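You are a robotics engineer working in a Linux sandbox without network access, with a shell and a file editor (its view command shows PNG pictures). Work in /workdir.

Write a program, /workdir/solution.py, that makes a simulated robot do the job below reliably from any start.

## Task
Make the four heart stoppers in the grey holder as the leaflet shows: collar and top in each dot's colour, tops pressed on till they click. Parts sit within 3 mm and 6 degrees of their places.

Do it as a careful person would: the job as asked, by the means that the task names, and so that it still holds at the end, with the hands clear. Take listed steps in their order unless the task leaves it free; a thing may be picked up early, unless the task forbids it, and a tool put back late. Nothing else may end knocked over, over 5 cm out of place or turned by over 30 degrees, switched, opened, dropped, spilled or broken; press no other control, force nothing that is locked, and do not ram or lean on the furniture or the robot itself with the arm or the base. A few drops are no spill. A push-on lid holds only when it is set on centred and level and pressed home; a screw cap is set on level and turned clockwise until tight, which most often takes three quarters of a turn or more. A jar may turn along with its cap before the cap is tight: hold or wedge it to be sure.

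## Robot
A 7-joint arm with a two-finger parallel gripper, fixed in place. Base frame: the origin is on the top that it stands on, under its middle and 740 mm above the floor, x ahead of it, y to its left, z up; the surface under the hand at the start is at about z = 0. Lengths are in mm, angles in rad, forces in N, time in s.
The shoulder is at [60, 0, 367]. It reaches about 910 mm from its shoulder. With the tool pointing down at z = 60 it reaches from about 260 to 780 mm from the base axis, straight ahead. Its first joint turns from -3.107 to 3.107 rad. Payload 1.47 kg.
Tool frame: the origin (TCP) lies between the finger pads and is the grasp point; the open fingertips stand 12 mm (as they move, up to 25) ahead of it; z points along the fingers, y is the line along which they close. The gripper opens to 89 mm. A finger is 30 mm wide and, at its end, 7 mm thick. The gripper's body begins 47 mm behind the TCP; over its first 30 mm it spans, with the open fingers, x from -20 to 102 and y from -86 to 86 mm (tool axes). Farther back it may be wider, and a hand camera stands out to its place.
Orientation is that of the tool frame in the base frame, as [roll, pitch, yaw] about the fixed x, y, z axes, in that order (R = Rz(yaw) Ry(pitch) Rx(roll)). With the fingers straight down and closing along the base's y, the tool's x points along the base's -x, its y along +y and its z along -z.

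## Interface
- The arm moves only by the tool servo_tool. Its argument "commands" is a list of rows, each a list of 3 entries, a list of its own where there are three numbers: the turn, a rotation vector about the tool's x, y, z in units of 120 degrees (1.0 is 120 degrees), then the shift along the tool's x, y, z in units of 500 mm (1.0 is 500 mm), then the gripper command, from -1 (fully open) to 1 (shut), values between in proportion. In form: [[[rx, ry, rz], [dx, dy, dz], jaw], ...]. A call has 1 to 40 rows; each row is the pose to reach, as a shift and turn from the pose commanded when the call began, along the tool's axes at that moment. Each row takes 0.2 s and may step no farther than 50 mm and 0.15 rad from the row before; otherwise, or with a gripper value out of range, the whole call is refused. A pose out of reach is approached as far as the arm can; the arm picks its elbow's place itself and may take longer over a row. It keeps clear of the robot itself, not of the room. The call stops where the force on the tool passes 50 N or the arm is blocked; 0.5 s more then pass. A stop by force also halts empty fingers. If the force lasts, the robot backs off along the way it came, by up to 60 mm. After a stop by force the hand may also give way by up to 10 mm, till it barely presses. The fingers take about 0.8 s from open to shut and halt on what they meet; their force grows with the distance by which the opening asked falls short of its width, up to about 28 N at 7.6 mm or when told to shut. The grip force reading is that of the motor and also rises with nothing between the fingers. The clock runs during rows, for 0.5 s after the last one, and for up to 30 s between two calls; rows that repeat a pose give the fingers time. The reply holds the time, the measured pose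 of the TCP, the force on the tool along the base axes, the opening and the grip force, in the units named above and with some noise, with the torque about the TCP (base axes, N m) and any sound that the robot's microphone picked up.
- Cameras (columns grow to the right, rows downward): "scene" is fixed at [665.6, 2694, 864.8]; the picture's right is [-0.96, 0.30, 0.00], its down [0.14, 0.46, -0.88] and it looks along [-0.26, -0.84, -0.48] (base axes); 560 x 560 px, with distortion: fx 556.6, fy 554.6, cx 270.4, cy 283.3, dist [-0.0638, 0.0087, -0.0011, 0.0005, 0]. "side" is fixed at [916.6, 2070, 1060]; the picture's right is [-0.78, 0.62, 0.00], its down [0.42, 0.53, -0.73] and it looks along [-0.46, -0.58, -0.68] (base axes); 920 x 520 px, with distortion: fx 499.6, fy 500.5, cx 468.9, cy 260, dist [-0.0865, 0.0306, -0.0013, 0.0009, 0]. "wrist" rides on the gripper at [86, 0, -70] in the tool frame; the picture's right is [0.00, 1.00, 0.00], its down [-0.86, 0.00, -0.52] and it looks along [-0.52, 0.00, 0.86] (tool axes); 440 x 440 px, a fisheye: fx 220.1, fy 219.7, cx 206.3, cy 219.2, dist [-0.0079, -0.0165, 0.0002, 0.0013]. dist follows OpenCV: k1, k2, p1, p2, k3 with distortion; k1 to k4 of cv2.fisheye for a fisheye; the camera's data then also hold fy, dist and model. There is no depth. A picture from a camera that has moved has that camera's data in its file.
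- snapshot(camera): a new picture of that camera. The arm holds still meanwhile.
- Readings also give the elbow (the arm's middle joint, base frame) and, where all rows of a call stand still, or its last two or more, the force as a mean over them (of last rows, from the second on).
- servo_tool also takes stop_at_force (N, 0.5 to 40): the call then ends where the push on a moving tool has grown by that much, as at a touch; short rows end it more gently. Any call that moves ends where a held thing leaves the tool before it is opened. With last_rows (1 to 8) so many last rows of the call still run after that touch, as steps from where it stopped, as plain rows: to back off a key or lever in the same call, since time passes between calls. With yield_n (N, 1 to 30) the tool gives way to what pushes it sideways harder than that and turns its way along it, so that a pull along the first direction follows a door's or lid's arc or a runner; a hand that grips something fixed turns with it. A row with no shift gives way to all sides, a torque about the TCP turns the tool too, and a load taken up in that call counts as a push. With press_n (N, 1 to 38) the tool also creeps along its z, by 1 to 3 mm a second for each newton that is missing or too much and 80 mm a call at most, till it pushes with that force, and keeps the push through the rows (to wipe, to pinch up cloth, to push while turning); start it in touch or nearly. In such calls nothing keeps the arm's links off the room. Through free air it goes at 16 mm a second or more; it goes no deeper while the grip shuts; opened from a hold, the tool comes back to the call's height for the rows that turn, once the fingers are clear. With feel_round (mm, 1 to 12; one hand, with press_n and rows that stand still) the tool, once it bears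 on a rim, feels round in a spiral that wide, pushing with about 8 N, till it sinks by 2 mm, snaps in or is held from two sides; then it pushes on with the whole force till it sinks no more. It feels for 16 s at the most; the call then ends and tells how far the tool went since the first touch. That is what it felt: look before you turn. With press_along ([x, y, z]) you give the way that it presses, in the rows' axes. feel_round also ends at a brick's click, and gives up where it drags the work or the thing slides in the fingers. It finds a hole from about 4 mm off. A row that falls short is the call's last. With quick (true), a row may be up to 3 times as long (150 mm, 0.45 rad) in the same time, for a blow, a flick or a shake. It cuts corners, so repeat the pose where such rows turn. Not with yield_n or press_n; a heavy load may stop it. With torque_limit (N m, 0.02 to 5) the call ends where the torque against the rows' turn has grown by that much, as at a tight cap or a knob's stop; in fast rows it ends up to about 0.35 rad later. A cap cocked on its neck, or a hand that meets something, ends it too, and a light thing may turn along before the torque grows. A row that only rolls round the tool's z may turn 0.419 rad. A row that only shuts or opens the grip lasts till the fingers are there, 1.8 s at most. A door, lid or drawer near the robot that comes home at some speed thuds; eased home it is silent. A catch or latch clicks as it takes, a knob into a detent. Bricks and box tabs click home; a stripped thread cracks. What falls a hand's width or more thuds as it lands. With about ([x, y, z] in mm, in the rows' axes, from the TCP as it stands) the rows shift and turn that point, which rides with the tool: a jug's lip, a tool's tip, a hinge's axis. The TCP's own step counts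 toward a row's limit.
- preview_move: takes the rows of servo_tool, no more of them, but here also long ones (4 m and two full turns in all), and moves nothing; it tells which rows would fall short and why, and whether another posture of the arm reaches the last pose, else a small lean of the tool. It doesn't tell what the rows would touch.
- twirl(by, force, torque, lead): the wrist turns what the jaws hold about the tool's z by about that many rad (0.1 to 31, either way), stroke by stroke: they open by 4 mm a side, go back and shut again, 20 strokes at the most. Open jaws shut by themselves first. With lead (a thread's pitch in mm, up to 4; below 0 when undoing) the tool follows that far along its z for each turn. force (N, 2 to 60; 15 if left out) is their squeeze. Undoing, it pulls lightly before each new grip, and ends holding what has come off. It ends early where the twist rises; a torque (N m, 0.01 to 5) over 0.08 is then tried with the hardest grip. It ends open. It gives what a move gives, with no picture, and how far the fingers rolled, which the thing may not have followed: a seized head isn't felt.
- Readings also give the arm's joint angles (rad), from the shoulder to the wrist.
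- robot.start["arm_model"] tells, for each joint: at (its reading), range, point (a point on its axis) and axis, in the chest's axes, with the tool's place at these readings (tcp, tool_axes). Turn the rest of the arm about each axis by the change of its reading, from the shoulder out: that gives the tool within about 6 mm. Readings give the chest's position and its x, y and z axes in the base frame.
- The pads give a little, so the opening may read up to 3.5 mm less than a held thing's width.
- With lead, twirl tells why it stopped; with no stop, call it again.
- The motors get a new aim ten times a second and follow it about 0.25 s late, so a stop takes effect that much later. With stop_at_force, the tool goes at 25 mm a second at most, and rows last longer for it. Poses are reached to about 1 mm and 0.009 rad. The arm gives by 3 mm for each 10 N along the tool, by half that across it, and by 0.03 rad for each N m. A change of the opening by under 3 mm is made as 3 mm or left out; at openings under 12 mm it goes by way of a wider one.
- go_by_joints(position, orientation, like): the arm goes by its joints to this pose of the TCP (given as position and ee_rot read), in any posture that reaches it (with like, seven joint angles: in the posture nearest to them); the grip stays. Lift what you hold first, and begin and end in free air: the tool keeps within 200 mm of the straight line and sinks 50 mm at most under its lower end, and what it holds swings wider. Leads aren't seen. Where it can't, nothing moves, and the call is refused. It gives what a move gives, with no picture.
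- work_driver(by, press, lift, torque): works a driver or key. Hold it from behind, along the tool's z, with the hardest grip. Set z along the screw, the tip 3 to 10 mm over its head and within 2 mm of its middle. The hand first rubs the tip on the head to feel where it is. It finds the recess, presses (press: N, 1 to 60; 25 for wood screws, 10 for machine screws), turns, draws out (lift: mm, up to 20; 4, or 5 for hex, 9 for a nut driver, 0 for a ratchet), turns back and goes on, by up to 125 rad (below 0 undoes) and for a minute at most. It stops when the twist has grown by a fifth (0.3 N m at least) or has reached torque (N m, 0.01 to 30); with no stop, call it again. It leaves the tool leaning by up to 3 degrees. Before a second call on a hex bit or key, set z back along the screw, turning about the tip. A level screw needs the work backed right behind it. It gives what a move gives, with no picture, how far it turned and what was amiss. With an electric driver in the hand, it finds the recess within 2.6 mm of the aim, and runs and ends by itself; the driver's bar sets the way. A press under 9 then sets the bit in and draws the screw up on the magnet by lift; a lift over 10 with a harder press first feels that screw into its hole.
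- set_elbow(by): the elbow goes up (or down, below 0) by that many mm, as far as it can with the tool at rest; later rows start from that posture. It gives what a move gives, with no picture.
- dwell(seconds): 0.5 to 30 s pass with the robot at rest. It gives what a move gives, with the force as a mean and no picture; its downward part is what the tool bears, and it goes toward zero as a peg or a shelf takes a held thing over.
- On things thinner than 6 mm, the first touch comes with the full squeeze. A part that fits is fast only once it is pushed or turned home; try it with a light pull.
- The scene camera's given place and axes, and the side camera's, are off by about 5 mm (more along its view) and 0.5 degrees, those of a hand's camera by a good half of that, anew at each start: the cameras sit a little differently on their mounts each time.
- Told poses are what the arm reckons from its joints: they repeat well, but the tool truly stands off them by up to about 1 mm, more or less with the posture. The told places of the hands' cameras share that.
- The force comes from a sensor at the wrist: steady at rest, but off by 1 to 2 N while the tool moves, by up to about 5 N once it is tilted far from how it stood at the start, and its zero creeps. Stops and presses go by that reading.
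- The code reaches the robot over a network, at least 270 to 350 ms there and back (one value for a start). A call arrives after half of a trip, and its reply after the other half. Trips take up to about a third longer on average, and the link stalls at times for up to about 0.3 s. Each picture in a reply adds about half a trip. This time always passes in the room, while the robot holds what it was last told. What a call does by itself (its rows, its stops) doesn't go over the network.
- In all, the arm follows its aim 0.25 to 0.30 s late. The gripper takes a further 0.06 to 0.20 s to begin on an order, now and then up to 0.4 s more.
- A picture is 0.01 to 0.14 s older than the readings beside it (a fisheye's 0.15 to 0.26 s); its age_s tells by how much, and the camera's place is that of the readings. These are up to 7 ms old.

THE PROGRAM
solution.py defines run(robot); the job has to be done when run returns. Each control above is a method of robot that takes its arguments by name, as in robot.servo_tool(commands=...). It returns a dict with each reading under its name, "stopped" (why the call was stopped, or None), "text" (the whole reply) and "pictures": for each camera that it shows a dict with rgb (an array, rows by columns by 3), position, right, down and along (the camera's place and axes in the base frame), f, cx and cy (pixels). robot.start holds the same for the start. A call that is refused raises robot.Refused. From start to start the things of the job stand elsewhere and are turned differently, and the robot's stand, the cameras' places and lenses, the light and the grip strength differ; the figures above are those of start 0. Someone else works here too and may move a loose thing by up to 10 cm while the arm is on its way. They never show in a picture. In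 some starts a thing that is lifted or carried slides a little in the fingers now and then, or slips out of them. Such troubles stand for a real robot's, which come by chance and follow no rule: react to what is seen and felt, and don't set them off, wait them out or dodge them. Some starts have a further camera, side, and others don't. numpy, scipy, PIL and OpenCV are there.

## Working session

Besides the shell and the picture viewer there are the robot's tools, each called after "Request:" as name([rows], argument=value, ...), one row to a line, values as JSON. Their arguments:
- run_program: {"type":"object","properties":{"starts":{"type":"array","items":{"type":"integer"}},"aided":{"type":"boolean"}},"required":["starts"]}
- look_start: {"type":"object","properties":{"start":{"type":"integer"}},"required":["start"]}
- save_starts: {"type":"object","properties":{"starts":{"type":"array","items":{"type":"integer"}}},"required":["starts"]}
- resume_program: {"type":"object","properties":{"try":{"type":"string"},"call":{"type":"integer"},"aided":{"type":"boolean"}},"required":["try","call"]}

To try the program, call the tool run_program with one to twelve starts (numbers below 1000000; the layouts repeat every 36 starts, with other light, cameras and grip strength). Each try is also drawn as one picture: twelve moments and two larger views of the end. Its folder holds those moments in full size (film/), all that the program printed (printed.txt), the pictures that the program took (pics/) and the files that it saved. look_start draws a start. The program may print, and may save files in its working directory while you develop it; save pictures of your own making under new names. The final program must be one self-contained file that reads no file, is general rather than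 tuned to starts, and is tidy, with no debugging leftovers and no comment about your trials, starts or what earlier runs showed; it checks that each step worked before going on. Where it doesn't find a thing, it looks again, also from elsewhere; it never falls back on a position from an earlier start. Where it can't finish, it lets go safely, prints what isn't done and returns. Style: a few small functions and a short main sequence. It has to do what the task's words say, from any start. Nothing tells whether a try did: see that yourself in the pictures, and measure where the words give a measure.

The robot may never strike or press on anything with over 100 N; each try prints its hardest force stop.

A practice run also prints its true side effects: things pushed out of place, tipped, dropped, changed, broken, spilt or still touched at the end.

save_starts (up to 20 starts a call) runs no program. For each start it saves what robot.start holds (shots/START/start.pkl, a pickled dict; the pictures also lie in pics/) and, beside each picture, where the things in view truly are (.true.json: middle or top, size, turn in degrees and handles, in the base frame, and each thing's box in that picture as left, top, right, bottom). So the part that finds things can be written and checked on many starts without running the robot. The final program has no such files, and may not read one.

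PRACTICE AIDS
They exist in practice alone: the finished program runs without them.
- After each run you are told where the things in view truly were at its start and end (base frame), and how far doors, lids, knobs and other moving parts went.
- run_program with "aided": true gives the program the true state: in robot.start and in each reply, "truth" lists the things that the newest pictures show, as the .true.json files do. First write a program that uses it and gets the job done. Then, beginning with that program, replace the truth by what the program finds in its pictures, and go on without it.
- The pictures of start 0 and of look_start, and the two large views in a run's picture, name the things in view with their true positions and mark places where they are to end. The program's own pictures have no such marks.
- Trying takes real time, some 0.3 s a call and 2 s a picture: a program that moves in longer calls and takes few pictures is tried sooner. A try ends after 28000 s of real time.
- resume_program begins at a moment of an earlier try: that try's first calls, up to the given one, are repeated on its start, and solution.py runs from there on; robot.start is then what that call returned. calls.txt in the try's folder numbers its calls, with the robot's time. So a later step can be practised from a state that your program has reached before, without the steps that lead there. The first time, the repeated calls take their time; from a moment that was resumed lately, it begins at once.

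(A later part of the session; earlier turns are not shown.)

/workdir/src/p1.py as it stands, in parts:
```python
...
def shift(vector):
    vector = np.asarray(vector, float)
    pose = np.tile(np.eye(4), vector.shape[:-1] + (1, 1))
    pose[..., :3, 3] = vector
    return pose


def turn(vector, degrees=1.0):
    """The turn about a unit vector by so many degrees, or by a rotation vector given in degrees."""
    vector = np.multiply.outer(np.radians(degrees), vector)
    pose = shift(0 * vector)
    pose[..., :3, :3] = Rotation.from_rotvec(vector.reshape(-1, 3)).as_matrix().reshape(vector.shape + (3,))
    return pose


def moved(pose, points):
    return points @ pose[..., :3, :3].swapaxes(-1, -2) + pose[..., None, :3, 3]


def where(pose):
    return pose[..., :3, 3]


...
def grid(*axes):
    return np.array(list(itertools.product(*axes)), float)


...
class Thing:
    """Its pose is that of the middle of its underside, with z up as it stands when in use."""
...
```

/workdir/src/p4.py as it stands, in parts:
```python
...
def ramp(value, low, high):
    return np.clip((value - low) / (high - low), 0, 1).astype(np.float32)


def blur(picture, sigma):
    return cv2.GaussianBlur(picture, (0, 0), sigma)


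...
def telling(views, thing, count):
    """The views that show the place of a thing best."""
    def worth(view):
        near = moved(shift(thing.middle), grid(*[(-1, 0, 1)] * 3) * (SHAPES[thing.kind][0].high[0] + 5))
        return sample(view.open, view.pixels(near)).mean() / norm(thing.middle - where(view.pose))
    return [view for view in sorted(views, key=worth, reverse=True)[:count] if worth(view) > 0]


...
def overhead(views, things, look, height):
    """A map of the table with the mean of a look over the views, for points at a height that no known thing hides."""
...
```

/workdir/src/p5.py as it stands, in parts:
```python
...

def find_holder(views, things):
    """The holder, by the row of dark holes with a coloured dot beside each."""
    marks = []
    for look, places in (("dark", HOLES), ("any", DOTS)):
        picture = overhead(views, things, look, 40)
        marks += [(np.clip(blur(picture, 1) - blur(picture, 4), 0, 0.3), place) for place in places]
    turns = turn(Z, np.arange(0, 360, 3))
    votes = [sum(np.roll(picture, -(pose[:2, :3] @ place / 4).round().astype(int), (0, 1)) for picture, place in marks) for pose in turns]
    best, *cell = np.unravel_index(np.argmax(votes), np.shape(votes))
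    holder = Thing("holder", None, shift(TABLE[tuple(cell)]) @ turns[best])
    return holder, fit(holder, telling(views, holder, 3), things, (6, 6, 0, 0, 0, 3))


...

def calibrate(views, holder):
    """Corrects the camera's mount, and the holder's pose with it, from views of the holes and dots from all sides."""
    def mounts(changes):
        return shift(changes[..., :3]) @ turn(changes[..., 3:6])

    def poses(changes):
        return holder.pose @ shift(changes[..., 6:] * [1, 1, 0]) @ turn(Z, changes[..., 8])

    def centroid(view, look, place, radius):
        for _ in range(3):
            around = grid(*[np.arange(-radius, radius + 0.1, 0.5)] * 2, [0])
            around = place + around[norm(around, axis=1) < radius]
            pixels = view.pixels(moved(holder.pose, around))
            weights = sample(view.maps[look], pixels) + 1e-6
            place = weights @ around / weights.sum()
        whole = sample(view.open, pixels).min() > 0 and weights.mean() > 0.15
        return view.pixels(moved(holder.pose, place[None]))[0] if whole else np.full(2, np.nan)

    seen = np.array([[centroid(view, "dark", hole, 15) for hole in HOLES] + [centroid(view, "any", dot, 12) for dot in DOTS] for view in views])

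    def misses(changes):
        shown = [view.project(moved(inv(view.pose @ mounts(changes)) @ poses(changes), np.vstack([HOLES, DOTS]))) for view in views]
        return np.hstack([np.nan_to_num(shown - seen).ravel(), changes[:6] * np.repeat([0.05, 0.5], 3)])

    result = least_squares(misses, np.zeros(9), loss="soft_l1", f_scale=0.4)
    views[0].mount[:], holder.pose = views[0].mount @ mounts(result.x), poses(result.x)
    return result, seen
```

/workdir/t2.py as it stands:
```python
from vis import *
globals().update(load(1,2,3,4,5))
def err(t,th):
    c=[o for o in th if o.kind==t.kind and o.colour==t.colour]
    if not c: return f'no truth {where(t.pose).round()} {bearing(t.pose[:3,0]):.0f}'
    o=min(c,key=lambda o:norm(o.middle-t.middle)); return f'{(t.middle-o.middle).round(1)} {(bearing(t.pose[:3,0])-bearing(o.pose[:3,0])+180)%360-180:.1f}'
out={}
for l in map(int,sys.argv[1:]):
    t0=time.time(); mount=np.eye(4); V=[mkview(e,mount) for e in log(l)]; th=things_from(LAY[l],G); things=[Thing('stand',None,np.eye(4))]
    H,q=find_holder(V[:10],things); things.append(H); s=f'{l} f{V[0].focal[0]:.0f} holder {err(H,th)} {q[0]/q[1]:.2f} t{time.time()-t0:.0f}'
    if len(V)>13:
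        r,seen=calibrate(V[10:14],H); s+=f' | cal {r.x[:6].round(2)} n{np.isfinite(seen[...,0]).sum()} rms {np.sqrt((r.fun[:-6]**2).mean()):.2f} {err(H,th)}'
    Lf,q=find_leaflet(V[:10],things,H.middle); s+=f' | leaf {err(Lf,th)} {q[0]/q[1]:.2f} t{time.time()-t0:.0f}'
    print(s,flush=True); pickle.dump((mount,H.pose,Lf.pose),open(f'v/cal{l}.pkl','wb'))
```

View /workdir/v/m.png

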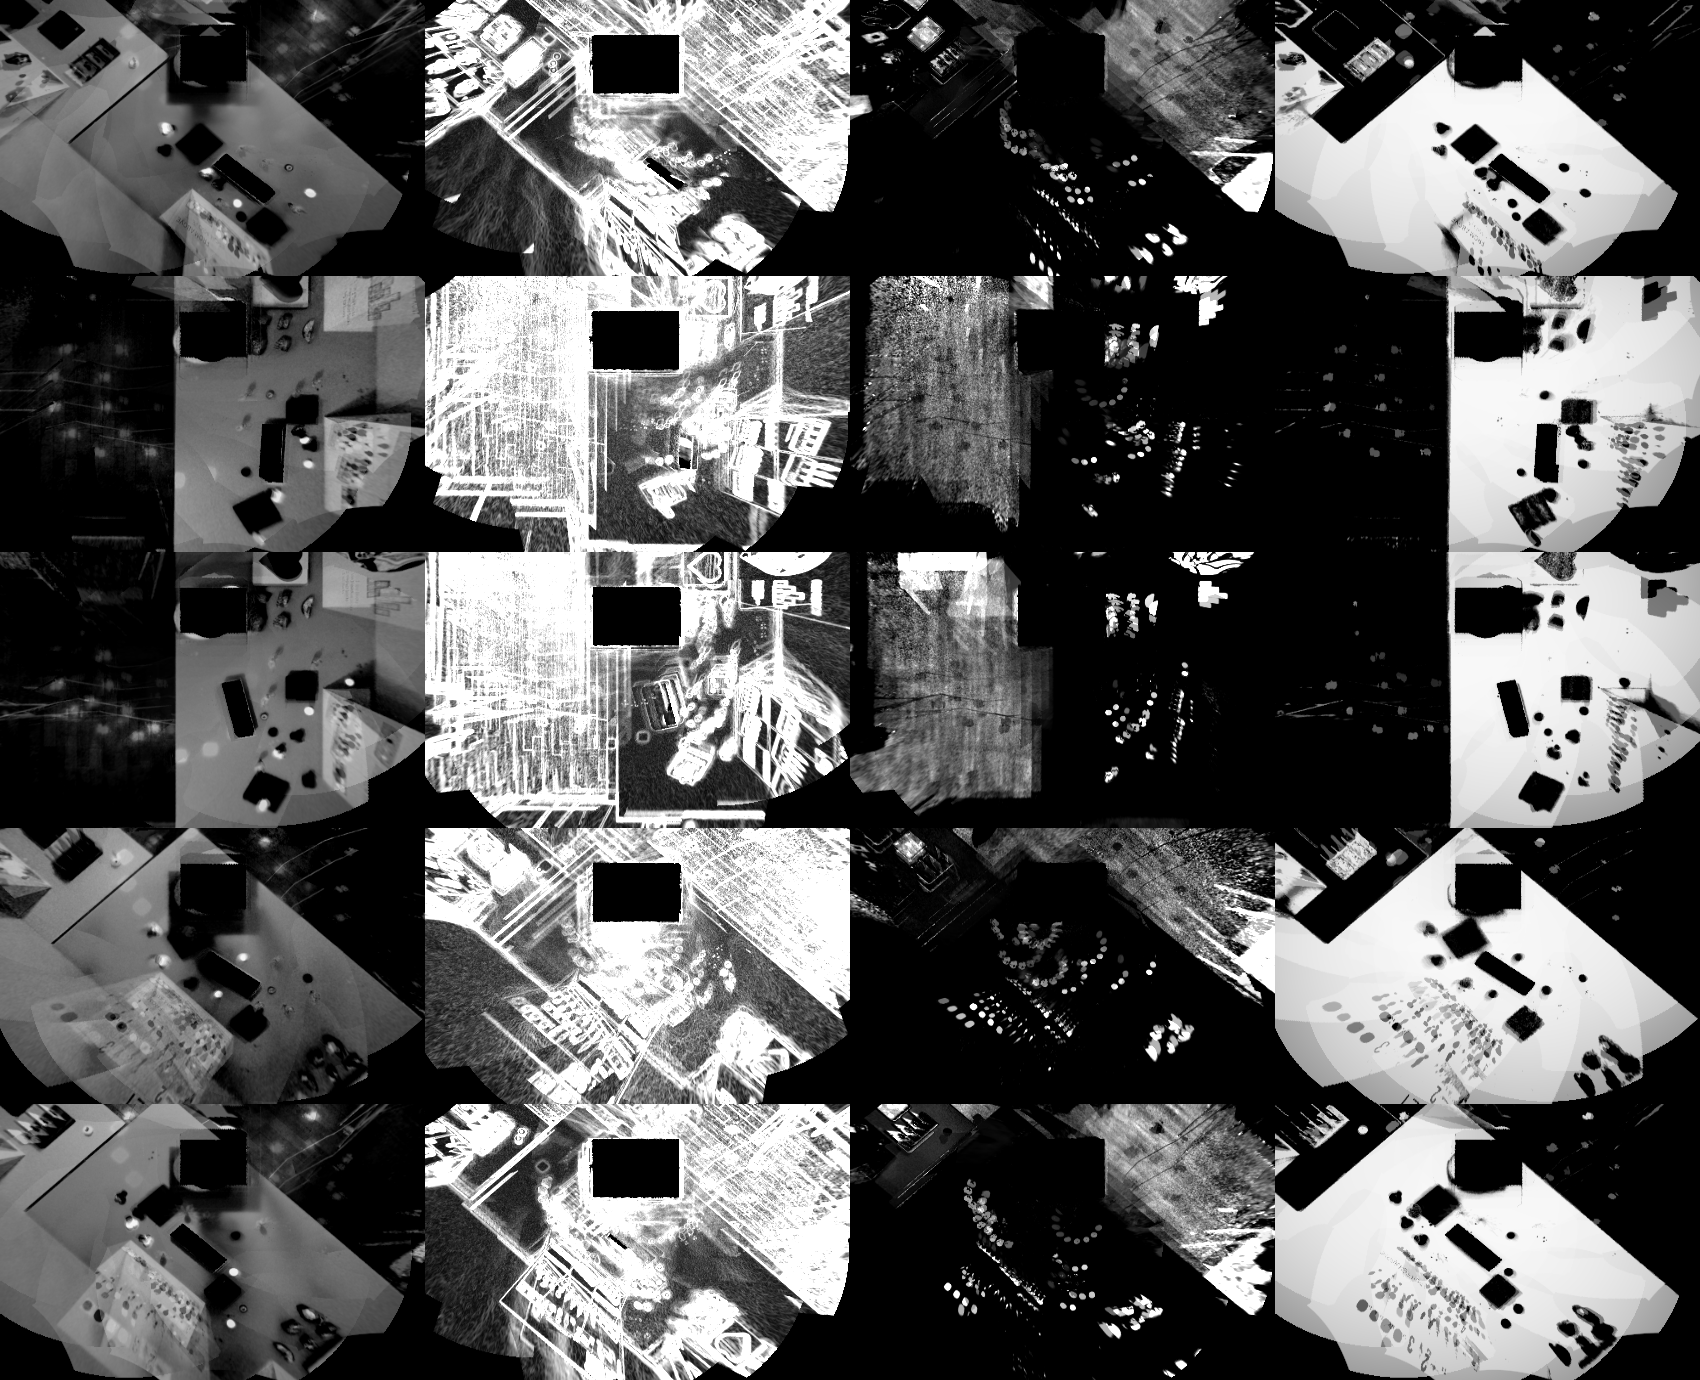

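```bash
cd /workdir/src && python3 - <<'EOF'
s=open('p5.py').read()
a=s.index("def find_holder"); b=s.index("def calibrate")
s=s[:a]+'''def vote(marks, allowed):
    """The pose on the table that gathers most from marks: each a map, and the places on the thing where it counts."""
    turns, best = turn(Z, np.arange(0, 360, 3)), (-np.inf,)
    for pose in turns:
        cells = [(picture, cell) for picture, places in marks for cell in (moved(pose, places) / 4).round().astype(int)]
        votes = np.where(allowed, sum(np.roll(picture, -cell[:2], (0, 1)) for picture, cell in cells), -np.inf)
        if votes.max() > best[0]:
            best = votes.max(), shift(TABLE.reshape(-1, 3)[votes.argmax()]) @ pose
    return best[1]


def find_holder(views, things):
    """The holder, by the row of dark holes with a coloured dot beside each."""
    dark, coloured = (overhead(views, things, look, 40) for look in ("dark", "any"))
    marks = [(np.clip(blur(picture, 1) - blur(picture, 4), 0, 0.3), places) for picture, places in ((dark, HOLES), (coloured, DOTS))]
    holder = Thing("holder", None, vote(marks, True))
    return holder, fit(holder, telling(views, holder, 3), things, (6, 6, 0, 0, 0, 3))


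def find_leaflet(views, things, near):
    """The leaflet, by the straight step from table to paper along its foot and the print behind that."""
    grey, table, coloured = (overhead(views, things, look, 0) for look in ("grey", "table", "any"))
    paper = blur((grey - np.median(grey[table > 0.7])) * ramp(table, 0.4, 0.7), 1.5)
    printed, line = np.minimum(blur(coloured, 8), 0.05), np.arange(-200, 201, 25)
    marks = [(paper, grid(line, [12], [0])), (-paper, grid(line, [-12], [0])), (printed, grid(line, [90], [0]))]
    leaflet = Thing("leaflet", None, vote(marks, norm(TABLE - near, axis=2) < 450))
    fit(leaflet, views, things, (70, 70, 0, 0, 0, 5), tries=600)
    return leaflet, fit(leaflet, views, things, (10, 10, 0, 0, 0, 2))


'''+s[b:]
open('p5.py','w').write(s)
EOF
cd /workdir; export OMP_NUM_THREADS=1 OPENBLAS_NUM_THREADS=1; python3 t2.py $(seq 0 17) > v/a.txt & python3 t2.py $(seq 18 35) > v/b.txt; wait; cat v/a.txt v/b.txt | tr -s ' '
```

```text
0 f220 holder [-0.5 -6. 0. ] -0.8 0.53 t2 | leaf no truth [724. 111. 0.] -134 0.43 t4
1 f220 holder [ 0.3 -1.5 0. ] 0.5 0.50 t2 | cal [ 0.06 -0.7 4.15 0.2 -0.29 -0.15] n31 rms 0.47 [-1. -0.6 0. ] 0.4 | leaf [-1.5 -2.8 0. ] -0.2 0.33 t4
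2 f220 holder [-2. 2.7 -0. ] -0.1 0.41 t2 | cal [ 3.39 -0.84 10.71 0.12 -0.19 -0.14] n28 rms 0.27 [ 0.2 0.8 -0. ] 0.1 | leaf [-0.5 1.6 0. ] -0.3 0.38 t4
3 f220 holder [ 1.5 -2.5 0. ] -0.3 0.45 t2 | cal [-1.78 -0.96 5.18 0.48 0.11 0.07] n29 rms 0.41 [-0.2 -1. 0. ] -0.4 | leaf [-0.9 -2.5 0. ] 0.5 0.36 t4
4 f220 holder [-0.8 2.3 0. ] -0.2 0.40 t2 | cal [-1.14 0.65 1.71 -0.16 -0.04 -0.06] n29 rms 0.27 [-0.7 -0.2 0. ] -0.1 | leaf [ 0.2 -1.2 0. ] -0.2 0.33 t4
5 f220 holder [-3.7 2.3 0. ] 0.3 0.47 t2 | cal [2.11 1.96 7.28 0.35 0.26 0.16] n28 rms 0.40 [-0.1 0.3 0. ] 0.5 | leaf [-1.3 -0.7 0. ] 0.2 0.30 t4
6 f220 holder [0.7 6.8 0. ] 0.7 0.41 t2 | cal [ 0.65 -3.13 -2.72 0.29 0.14 0.07] n29 rms 0.17 [ 0.4 -0.3 -0. ] 0.3 | leaf [-3.4 -2.9 0. ] 0.3 0.35 t4
7 f220 holder [ 0.3 -4.7 0. ] 0.0 0.45 t2 | cal [ 1.97 0.21 10.05 0.14 0.06 -0.07] n29 rms 0.24 [ 0.3 -0.3 0. ] 0.1 | leaf [-1.8 0.2 0. ] 0.2 0.43 t4
8 f220 holder [4.5 2.7 0. ] -0.1 0.41 t2 | leaf no truth [386. 683. 0.] -97 0.19 t4
9 f220 holder [-2. -0.8 -0. ] 0.1 0.52 t2 | cal [ 0.04 0.68 4.9 -0.04 -0.06 -0.04] n28 rms 0.18 [ 0.3 0.5 -0. ] -0.1 | leaf [-4.2 1.2 0. ] -0.4 0.31 t4
10 f220 holder [-0. 4.5 -0. ] 0.2 0.42 t2 | cal [-0.32 -0.98 9.29 0.06 0.09 0.04] n28 rms 0.45 [ 0.8 0.9 -0. ] -0.3 | leaf [-1. 0.4 0. ] 0.5 0.38 t4
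11 f220 holder [-2.2 -1.7 -0. ] -0.2 0.51 t2 | cal [ 1.99 0.12 1.52 0.02 -0.04 -0.05] n28 rms 0.20 [-1. 0. -0.] -0.1 | leaf [-1.4 -1.6 0. ] -0.1 0.30 t4
12 f220 holder [-4. 2.6 0. ] -0.4 0.47 t2 | cal [ 0.83 0.91 6.94 -0.11 0.24 0.13] n29 rms 0.40 [-0.5 -0.5 0. ] -0.3 | leaf [-1.1 -1.1 0. ] -0.1 0.34 t4
13 f220 holder [-0.6 -3.2 0. ] 0.3 0.49 t2 | cal [1.76 0.55 1.56 0.17 0.15 0.03] n31 rms 0.52 [-0.4 0.6 0. ] 0.4 | leaf [-0.2 0.5 0. ] -0.1 0.31 t4
14 f220 holder [ 0.8 -5.4 0. ] 0.1 0.55 t1 | cal [ 1.51 -2.99 -1.1 0. 0.15 0.07] n28 rms 0.14 [ 0.2 -0.8 0. ] -0.0 | leaf [ 0.1 -3.9 0. ] -0.3 0.35 t4
15 f220 holder [-0.4 -1.8 0. ] -0.1 0.51 t1 | cal [-0.59 0.22 1.82 0.13 0.04 -0.04] n29 rms 0.28 [-0.1 -0.6 0. ] -0.1 | leaf [-1.9 -0.2 0. ] 0.1 0.42 t4
16 f220 holder [-0.6 0.6 0. ] 0.1 0.43 t2 | cal [-1.51 -0.63 7.38 0.05 0.1 0.09] n28 rms 0.21 [-0.1 0. 0. ] 0.1 | leaf [ 0.5 -2.4 0. ] 0.1 0.38 t4
17 f220 holder [ 1.9 -0.4 0. ] 0.0 0.47 t2 | cal [2.88 0.1 6.03 0.19 0.14 0.13] n32 rms 0.30 [-1.2 -0.1 0. ] -0.2 | leaf [-11.5 -8.7 0. ] 0.3 0.35 t4
18 f220 holder [0.1 1.3 0. ] -0.1 0.42 t2 | cal [-0.84 -0.15 1.07 -0.26 0.02 0.02] n28 rms 0.36 [-0.3 0.5 0. ] -0.4 | leaf [-0.2 0.1 0. ] 0.2 0.36 t4
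19 f220 holder [-3.1 0.5 0. ] 0.2 0.45 t2 | cal [-0.38 0.49 3.11 0.27 0.05 0.04] n29 rms 0.40 [-1.2 0.3 0. ] -0.1 | leaf [-1.5 0.8 0. ] -0.1 0.37 t4
20 f220 holder [-0.8 -2.2 0. ] -0.3 0.47 t2 | cal [-0.95 1.2 4.95 -0.09 0.1 0.13] n31 rms 0.33 [-2. 0.7 -0. ] -0.2 | leaf [-9.5 -5.4 0. ] 0.2 0.37 t4
21 f220 holder [ 0.8 -3.9 -0. ] -0.8 0.46 t2 | cal [ 0.53 -4.16 5.33 -0.11 -0.08 -0.03] n28 rms 0.32 [-0.9 -1.3 -0. ] -0.7 | leaf [-1. -4.2 0. ] -0.8 0.37 t4
22 f220 holder [ 0.5 -2.8 0. ] -0.4 0.51 t2 | cal [ 0.17 -1.19 -0.89 0.09 0.18 0.08] n28 rms 0.26 [0.5 0.3 0. ] -0.5 | leaf [0.3 0.4 0. ] -0.2 0.41 t4
23 f220 holder [ 1.2 -2.4 -0. ] 0.0 0.45 t2 | cal [-1.36 0.16 9.42 0.29 0.2 0.08] n28 rms 0.48 [-0.4 -0.9 -0. ] -0.1 | leaf [-2. -3.1 0. ] -0.6 0.46 t4
24 f220 holder [-4.2 -4.3 0. ] -0.4 0.46 t2 | cal [ 3.15 -3.76 6.41 -0.13 0.2 0.09] n28 rms 0.32 [-0.3 0.3 0. ] -0.0 | leaf [-1.6 -3. 0. ] -0.2 0.39 t4
25 f220 holder [2.4 2.3 0. ] 0.1 0.40 t2 | cal [ 1.71 -0.53 -2.5 -0.21 -0.03 -0.02] n28 rms 0.21 [ 1.2 1.2 -0. ] -0.5 | leaf [-3.4 -3.2 0. ] 0.0 0.39 t4
26 f220 holder [-3.6 -1.1 0. ] 0.6 0.48 t2 | cal [ 0.11 -2.72 2.5 0.05 0.17 0.12] n28 rms 0.25 [-0.8 0.2 0. ] 0.7 | leaf [0.1 0.3 0. ] -0.3 0.35 t4
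27 f220 holder [-0.6 2.3 0. ] 0.2 0.44 t2 | cal [-0.62 -0.42 6.08 -0.26 0.07 0.01] n29 rms 0.27 [-0.6 -0.5 0. ] 0.0 | leaf [-1.3 -1.8 0. ] -0.1 0.32 t4
28 f220 holder [-2.9 -1.8 0. ] 0.7 0.44 t2 | cal [ 1.47 -1.35 7.57 0.18 0.08 0.03] n30 rms 0.37 [-1.1 -0.8 -0. ] 0.5 | leaf [-1.8 -1.8 0. ] 0.6 0.37 t4
29 f220 holder [ 0.7 -2.3 0. ] -0.7 0.54 t2 | cal [-0.78 -2.41 0.77 -0.23 0.25 0.18] n30 rms 0.21 [ 0.3 -0.3 0. ] -0.9 | leaf [ 0.4 -4.2 0. ] -0.4 0.33 t4
30 f220 holder [ 1.4 -0.9 0. ] 0.1 0.49 t2 | cal [ 1.13 -1.96 0.11 -0.05 0.11 0.04] n32 rms 0.28 [0.2 0. 0. ] 0.4 | leaf [-0.2 0.4 0. ] -0.0 0.29 t4
31 f220 holder [-0.2 3.4 0. ] -0.3 0.46 t2 | leaf no truth [547. 491. 0.] 0 0.45 t4
32 f220 holder [-3.9 -1.6 0. ] 0.5 0.50 t2 | cal [-2.03 0.07 7.48 -0.04 0.07 0.09] n28 rms 0.24 [0. 0.7 0. ] 0.3 | leaf [-1.7 0.5 0. ] -0.2 0.46 t4
33 f220 holder [0.5 0.2 0. ] 0.1 0.51 t2 | cal [ 1.03 -2.1 4.56 -0.09 -0.23 -0.03] n28 rms 0.25 [-0. 0. 0.] -0.0 | leaf [-1. -0. 0.] 0.2 0.33 t4
34 f220 holder [-1.1 -0.3 0. ] -0.3 0.43 t1 | cal [-0.46 2.08 -1.53 0.11 -0.01 0. ] n30 rms 0.18 [-0.7 -1. 0. ] -0.2 | leaf [ 2.5 -4.1 0. ] 2.0 0.31 t4
35 f220 holder [-1.2 2.4 -0. ] -0.2 0.46 t2 | cal [-0.36 0.69 6.34 0.6 -0.17 -0.1 ] n29 rms 0.23 [ 0.4 1. -0. ] -0.3 | leaf [-1. 1.4 0. ] -0.0 0.44 t4
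```

```bash
cd /workdir && ls && wc -l src/* && cat src/p1.py
```

```text
c1.py
c2.py
c3.py
cam.py
data.py
e1.py
e2.py
e3.py
e4.py
exp_base.py
exp_kin.py
lay.py
layouts.pkl
lg.py
mont.py
pics
runs
shots
solution.py
src
start0
t1.py
t2.py
t3.py
tplan.py
tr.py
v
vis.py
world.py
  154 src/p1.py
   76 src/p2.py
  124 src/p3.py
  220 src/p4.py
   61 src/p5.py
  635 total
"""Makes the four heart stoppers in the grey holder: stoppers, then collars, then tops.

Lengths are in mm, poses are 4 x 4 matrices in the base frame, and most functions take whole arrays of them.
"""
import itertools
from dataclasses import dataclass

import cv2
import numpy as np
from numpy.linalg import inv, norm
from scipy import ndimage
from scipy.optimize import least_squares
from scipy.spatial import ConvexHull
from scipy.spatial.transform import Rotation

X, Y, Z = np.eye(3)
COLOURS = ("red", "yellow", "teal", "purple")


class Setback(Exception):
    """A step did not work; it may be tried again."""


# ---------------------------------------------------------------- poses

def shift(vector):
    vector = np.asarray(vector, float)
    pose = np.tile(np.eye(4), vector.shape[:-1] + (1, 1))
    pose[..., :3, 3] = vector
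    return pose


def turn(vector, degrees=1.0):
    """The turn about a unit vector by so many degrees, or by a rotation vector given in degrees."""
    vector = np.multiply.outer(np.radians(degrees), vector)
    pose = shift(0 * vector)
    pose[..., :3, :3] = Rotation.from_rotvec(vector.reshape(-1, 3)).as_matrix().reshape(vector.shape + (3,))
    return pose


def moved(pose, points):
    return points @ pose[..., :3, :3].swapaxes(-1, -2) + pose[..., None, :3, 3]


def where(pose):
    return pose[..., :3, 3]


def bearing(vector):
    return np.degrees(np.arctan2(vector[..., 1], vector[..., 0]))


def lean(pose):
    """How many degrees the z axis of a pose is off the vertical."""
    return np.degrees(np.arccos(np.clip(pose[..., 2, 2], -1, 1)))


def grid(*axes):
    return np.array(list(itertools.product(*axes)), float)


DOWN = turn(Y, 180)


# ---------------------------------------------------------------- shapes of things

WAYS = np.array([way / norm(way) for way in grid(*[range(-2, 3)] * 3) if abs(way).max() == 2])


class Solid:
    """A convex piece of a thing, with the look that it has in a picture and its edges cut into short strokes."""

    def __init__(self, look, *points):
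        self.look, self.points = look, np.vstack(points)
        self.reach = (self.points @ WAYS.T).max(0)
        self.low, self.high = self.points.min(0), self.points.max(0)
        hull, strokes, sides = ConvexHull(self.points), [], []
        self.planes, length = hull.equations, max(6, norm(self.high - self.low) / 25)
        for face, corner in itertools.product(range(len(self.planes)), range(3)):
            planes = self.planes[[face, hull.neighbors[face, corner]]]
            start, end = self.points[np.sort(np.delete(hull.simplices[face], corner))]
            if np.cross(planes[0, :3], planes[1, :3]) @ (end - start) > 1e-6:
                cuts = np.linspace(start, end, int(norm(end - start) / length) + 2)
                strokes += zip(cuts, cuts[1:])
                sides += [planes] * (len(cuts) - 1)
        self.strokes, self.sides = np.array(strokes), np.array(sides)
        self.sharp = (self.sides[:, 0, :3] * self.sides[:, 1, :3]).sum(1) < 0.5


def box(x, y, z):
    return grid(x, y, z)


def rod(radius, z, x=0, y=0):
    return np.vstack([moved(shift([x, y, level]) @ turn(Z, np.arange(0, 360, 18)), radius * X[None])[:, 0] for level in z])


HOLES = grid([-90, -30, 30, 90], [6], [40])
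DOTS = grid([-90, -30, 30, 90], [-22], [40])
LOBES = [moved(turn(X, 90), rod(14.5, (-9, 9), x, 34.5)) for x in (-9.5, 9.5)]
SHAPES = {
    "stopper": [Solid("steel", rod(13, (34, 48))), Solid("steel", rod(4, [0]), rod(9.5, [34])), Solid("steel", rod(4, (48, 72)))],
    "collar": [Solid("own", rod(15, (0, 12)))],
    "top": [Solid("own", *LOBES, box((-9.5, 9.5), (-9, 9), [14])), Solid("wood", rod(11, (0, 14)))],
    "holder": [Solid("plain", box((-122, 122), (-36, 36), (0, 40))), Solid("grey", box((-122, 122), (-36, 36), (39.9, 40))),
               *[Solid("dark", rod(10, (39.9, 40), x, y)) for x, y, _ in HOLES],
               *[Solid("any", rod(7.3, (39.9, 40), x, y)) for x, y, _ in DOTS]],
    "block": [Solid("wood", box((-50, 50), (-54, 54), (0, 38)))],
    "board": [Solid("wood", box((-63, 63), (-69.5, 69.5), (0, 16))),
              *[Solid(None, rod(3.5, (16, 27), x, y)) for x, y in grid((-41, 41), (-46, 46))]],
    "leaflet": [Solid("grey", box((-210, 210), (0, 1), [0]), box((-210, 210), (135, 136), [265])),
                Solid(None, box((-213, 213), (-3, 190), [0]), box((-213, 213), (132, 190), [270])),
                *[Solid(None, box(x, (0, 190), [0]), box(x, (130, 190), [270])) for x in ((-2000, -520), (520, 2000))],
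                Solid(None, box((-2000, 2000), (195, 500), (0, 1500)))],
    "stand": [Solid("plain", box((-135, 137), (-127, 212), (70, 100))), Solid("plain", rod(100, (0, 70), 0, 40)),
              Solid("plain", rod(68, (100, 430), 60)), Solid(None, rod(30, (100, 1200), -100, 172))],
}
MIDDLE = {"stopper": 41, "collar": 6, "top": 24.5, "holder": 20, "block": 19, "board": 8, "leaflet": 0, "stand": 0}
SEAT_HEIGHT = {"stopper": 6, "collar": 54, "top": 66}


@dataclass(eq=False)
class Thing:
    """Its pose is that of the middle of its underside, with z up as it stands when in use."""
    kind: str
    colour: str
    pose: np.ndarray
    slot: int = None

    @property
    def middle(self):
        return where(self.pose @ shift(MIDDLE[self.kind] * Z))

    @property
    def upright(self):
        return lean(self.pose) < 30


def clearance(balls, things, enough=30):
    """The least gap between the things and each set of balls (x, y, z, radius)."""
    flat = balls.reshape(-1, 4)
    gaps = np.full(len(flat), float(enough))
    for thing in things:
        local = moved(inv(thing.pose), flat[:, :3])
        for solid in SHAPES[thing.kind]:
            outside = np.maximum(solid.low - local, local - solid.high)
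            near = np.flatnonzero((outside < flat[:, 3:] + enough).all(1))
            gaps[near] = np.minimum(gaps[near], (local[near] @ WAYS.T - solid.reach).max(1) - flat[near, 3])
    return gaps.reshape(balls.shape[:-1]).min(-1)


def moved_balls(pose, balls):
    centres = moved(pose, balls[:, :3])
    return np.concatenate([centres, np.broadcast_to(balls[:, 3:], centres.shape[:-1] + (1,))], -1)
```

```bash
cd /workdir && cat src/p2.py src/p3.py
```

```text
# ---------------------------------------------------------------- the arm

SHOULDER = np.array([60.0, 0, 0])
HAND = np.vstack([grid([0], (-22, 22), (-102, -128), [42]), grid([0], [0], (-170, -205, -240, -275), [52]),
                  [[0, 0, -62, 16], [84, 0, -72, 25], [55, 0, -95, 30]]])


def fingertip(gap):
    """How far the fingertips stand ahead of the TCP at an opening."""
    return np.sqrt(55 ** 2 - (gap / 2 - 9) ** 2) - 30.1


def finger_balls(gap):
    """Points on the two fingers and balls round their knuckles, in the tool frame."""
    profile = [(0, 0), (7, 0), (13.5, 12), (13.5, 25), (13.5, 37), (0, 12), (0, 25)]
    balls = [(x, out, back, 0) for x in np.linspace(-15, 15, 5) for out, back in profile]
    balls += [(x, out, back, 15) for x in (-5, 5) for out, back in [(12, 50), (26, 62), (30 - gap / 4, 88)]]
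    balls = np.array(balls) * [1, 1, -1, 1] + [0, gap / 2, fingertip(gap), 0]
    return np.vstack([balls, balls * [1, -1, 1, 1]])


class Kinematics:
    """Tool poses from joint angles and back, from the arm's own model."""

    def __init__(self, start):
        model, chest = start["arm_model"], shift(start["chest position"])
        chest[:3, :3] = np.transpose(start["chest axes"])
        self.zero = np.array(model["at"])
        self.low, self.high = (np.array(model["range"]) + [0.1, -0.1]).T
        self.points = moved(chest, np.array(model["point"]))
        self.axes = np.array(model["axis"]) @ chest[:3, :3].T
        self.axes /= norm(self.axes, axis=1, keepdims=True)
        self.twists = np.zeros((7, 4, 4))
        self.twists[:, :3, :3] = np.cross(np.eye(3), self.axes[:, None])
        self.twists[:, :3, 3] = np.cross(self.points, self.axes)
        self.tool = chest @ shift(model["tcp"])
        self.tool[:3, :3] = Rotation.from_matrix(chest[:3, :3] @ np.transpose(model["tool_axes"])).as_matrix()

    def forward(self, joints):
        """The tool's poses, and a point on and the direction of each joint's axis."""
        pose, points, axes = np.eye(4), [], []
        for angle, twist, point, axis in zip((joints - self.zero).T[..., None, None], self.twists, self.points, self.axes):
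            pose = pose @ (np.eye(4) + np.sin(angle) * twist + (1 - np.cos(angle)) * (twist @ twist))
            points.append(pose[:, :3, :3] @ point + where(pose))
            axes.append(pose[:, :3, :3] @ axis)
        return pose @ self.tool, np.stack(points, 1), np.stack(axes, 1)

    def seed(self, goals, roll):
        """Elbow-up postures to start a search from, with the forearm rolled by so much."""
        joints = np.tile([0, 0.4, 0, 2.0, roll, 0.7, 0], (len(goals), 1))
        joints[:, 0] = np.radians(bearing(where(goals @ shift(-240 * Z)) - SHOULDER))
        rest = inv(self.forward(joints)[0]) @ goals
        joints[:, 6] = np.arctan2(rest[:, 1, 0] - rest[:, 0, 1], rest[:, 0, 0] + rest[:, 1, 1])
        return joints

    def inverse(self, goals, joints, steps=25):
        """Joint angles for the goals near the given ones, and whether they reach them."""
        for step in range(steps):
            pose, points, axes = self.forward(joints)
            rest = Rotation.from_matrix(goals[:, :3, :3] @ pose[:, :3, :3].swapaxes(1, 2)).as_rotvec()
            error = np.hstack([(where(goals) - where(pose)) / 250, rest])
            slopes = np.concatenate([np.cross(axes, where(pose)[:, None] - points) / 250, axes], 2)
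            pull = -joints * [0, 0, 0.3, 0, 0.02, 0, 0.02] * (step < steps - 8)
            wanted = error - np.einsum("nji,nj->ni", slopes, pull)
            change = pull + (slopes @ np.linalg.solve(slopes.swapaxes(1, 2) @ slopes + 1e-3 * np.eye(6), wanted[..., None]))[..., 0]
            joints = np.clip(joints + change / np.maximum(1, 2 * abs(change).max(1, keepdims=True)), self.low, self.high)
        return joints, norm(error, axis=1) < 0.005

    def balls(self, joints):
        """Balls round the wrist joint, the forearm and the elbow."""
        _, points, axes = self.forward(joints)
        wrist, elbow = points[:, 5], points[:, 3]
        centres = [wrist + side * axes[:, 5] for side in (-30, 30)] + [wrist - back * axes[:, 4] for back in (60, 120, 190)] + [elbow]
        return np.concatenate([np.stack(centres, 1), np.full((len(joints), 6, 1), 60)], 2)


# ---------------------------------------------------------------- choosing grips and ways

SPINS = turn(Z, np.arange(0, 360, 15))
FLIPS = turn(Z, np.array([0, 180]))
HOVER = 95


def tool_in_grip(tilt, low, width):
    """The tool's pose for jaws that close along y on a line rising from the origin, their lowest corner at z = low."""
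    side = 1 if tilt >= 0 else -1
    corner = [side * max(15 - abs(tilt) / 3, -10), 0, low]
    return shift(corner) @ DOWN @ turn(Y, tilt) @ shift([15 * side, 0, -fingertip(width)])


def grips(part):
    """The ways to hold a part: tool poses in its frame, its widths there, costs, and the turns that leave it alike."""
    if part.upright:
        base, width = {"stopper": (33.5, 26), "collar": (0, 30), "top": (19, 18)}[part.kind]
        lines, spins = [(shift(base * Z), width, 0)], FLIPS if part.kind == "top" else SPINS
    elif part.kind == "top":
        flat = turn(X, -90 * np.sign(part.pose[2, 1])) @ shift(-9 * Z) @ turn(Z, 90)
        lines = [(shift(z * Z) @ flat @ flip, 48, abs(z - 34.5) / 10) for z in (29.5, 34.5, 39.5) for flip in FLIPS]
        lines, spins = lines + [(shift(24.5 * Z) @ flat @ turn(Z, 90) @ flip, 49, 0) for flip in FLIPS], FLIPS[:1]
    else:
        radius = 13 if part.kind == "stopper" else 15
        flat = shift(MIDDLE[part.kind] * Z) @ turn(Z, bearing(part.pose[2, :2])) @ turn(Y, 90) @ shift(-radius * Z)
        lines, spins = [(flat @ flip, 2 * radius, 0) for flip in FLIPS], FLIPS[:1]
    lows = (1.5, 5) if part.kind != "collar" else (1.5, 3)
    found = [(line @ tool_in_grip(tilt, low, width), width, cost + (low - 1.5) / 8)
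             for line, width, cost in lines for tilt in range(-70, 71, 10) for low in lows]
    return *map(np.array, zip(*found)), spins


def way_back(poses, rise):
    """The poses drawn back from a grip: 15 mm straight up, then on along the tool, but steeply."""
    back = -poses[..., :3, 2] * [1, 1, 0]
    back = back / np.maximum(1, norm(back, axis=-1, keepdims=True) / 0.6) + Z
    return shift(min(rise, 15) * Z + max(rise - 15, 0) * back) @ poses


def straight_up(poses, rise):
    return shift(rise * Z) @ poses


def crowding(gap):
    return np.where(gap > 0, 6 * np.exp(-np.maximum(gap, 0) / 4), np.inf)


def postures(arm, poses, above, things):
    """The best posture for each pose that leads on to the one above it: its cost, and its joint angles up there."""
    model, count = arm.model, len(poses)
    seeds = np.vstack([model.seed(poses, roll) for roll in (0, -1.6, 1.6)])
    joints, reached = model.inverse(np.tile(poses, (3, 1, 1)), seeds)
    upper, reached_above = model.inverse(np.tile(above, (3, 1, 1)), joints, steps=10)
    balls = model.balls(joints)
    gap = np.minimum(clearance(balls, things), (balls[..., 2] - balls[..., 3]).min(1))
    slack = np.minimum(np.minimum(joints, upper) - model.low, model.high - np.maximum(joints, upper)).min(1)
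    cost = crowding(gap) + 2 * np.exp(-slack / 0.12) + 2 * np.exp(-joints[:, 3] / 0.4) + abs(joints[:, 2]) / 2
    cost += abs(upper - joints).max(1) ** 2 + abs(joints[:, 4]) / 8 + abs(upper - arm.joints).max(1) / 10
    best = np.where(reached & reached_above, cost, np.inf).reshape(3, count)
    pick = best.argmin(0) * count + np.arange(count)
    return best.min(0), upper[pick]


def rate(arm, poses, gap, things, way):
    """How hard it is to come to each of the tool poses along a way: costs, and joint angles where the way begins."""
    balls = np.vstack([finger_balls(gap), HAND])
    cost, joints = lean(poses @ DOWN) / 30, np.zeros((len(poses), 7))
    cost[moved_balls(poses, balls).dot([0, 0, 1, -1]).min(1) < 0.5] = np.inf
    least = np.full(len(poses), np.inf)
    for rise, spare in ((0, 5), (6, 0), (18, 0), (40, 0), (65, 0), (HOVER, 0)):
        live = np.isfinite(cost)
        gaps = clearance(moved_balls(way(poses[live], rise), balls), things)
        least[live] = np.minimum(least[live], gaps + spare)
        cost[np.flatnonzero(live)[gaps < 0]] = np.inf
    cost += crowding(least)
    live = np.isfinite(cost)
    if live.any():
        extra, joints[live] = postures(arm, poses[live], way(poses[live], HOVER), things)
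        cost[live] += extra
    return cost, joints


@dataclass
class Grip:
    cost: float
    hold: np.ndarray
    width: float
    opening: float
    joints: np.ndarray


def choose_grip(arm, part, goals, goal_costs, things):
    """The best grip on a part with which it can also be put at one of the goal poses, or None."""
    holds, widths, costs, spins = grips(part)
    others = [thing for thing in things if thing is not part]
    found = []
    for width, (play, extra) in itertools.product(np.unique(widths), [(18, 0), (10, 1)]):
        styles = np.flatnonzero(widths == width)
        poses = (part.pose @ spins[:, None] @ holds[styles]).reshape(-1, 4, 4)
        cost, joints = rate(arm, poses, width + play, others, way_back)
        for column, style in enumerate(styles):
            best = cost[column::len(styles)].argmin()
            index = best * len(styles) + column
            found.append((style, Grip(cost[index] + costs[style] + extra, spins[best] @ holds[style], width, width + play, joints[index])))
    best, placing = None, {}
    for style, grip in sorted(found, key=lambda entry: entry[1].cost):
        if not grip.cost < (best.cost if best else np.inf):
            break
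        if style not in placing:
            placing[style] = choose_goal(arm, holds[style], grip.width, goals, goal_costs, others)[0]
        grip.cost += placing[style]
        if grip.cost < (best.cost if best else np.inf):
            best = grip
    return best


def choose_goal(arm, hold, width, goals, goal_costs, things):
    """The best of the goal poses for a part held so: its cost, its number, and the joint angles above it."""
    cost, joints = rate(arm, goals @ hold, width + 10, things, straight_up)
    best = (cost + goal_costs).argmin()
    return cost[best] + goal_costs[best], best, joints[best]
```

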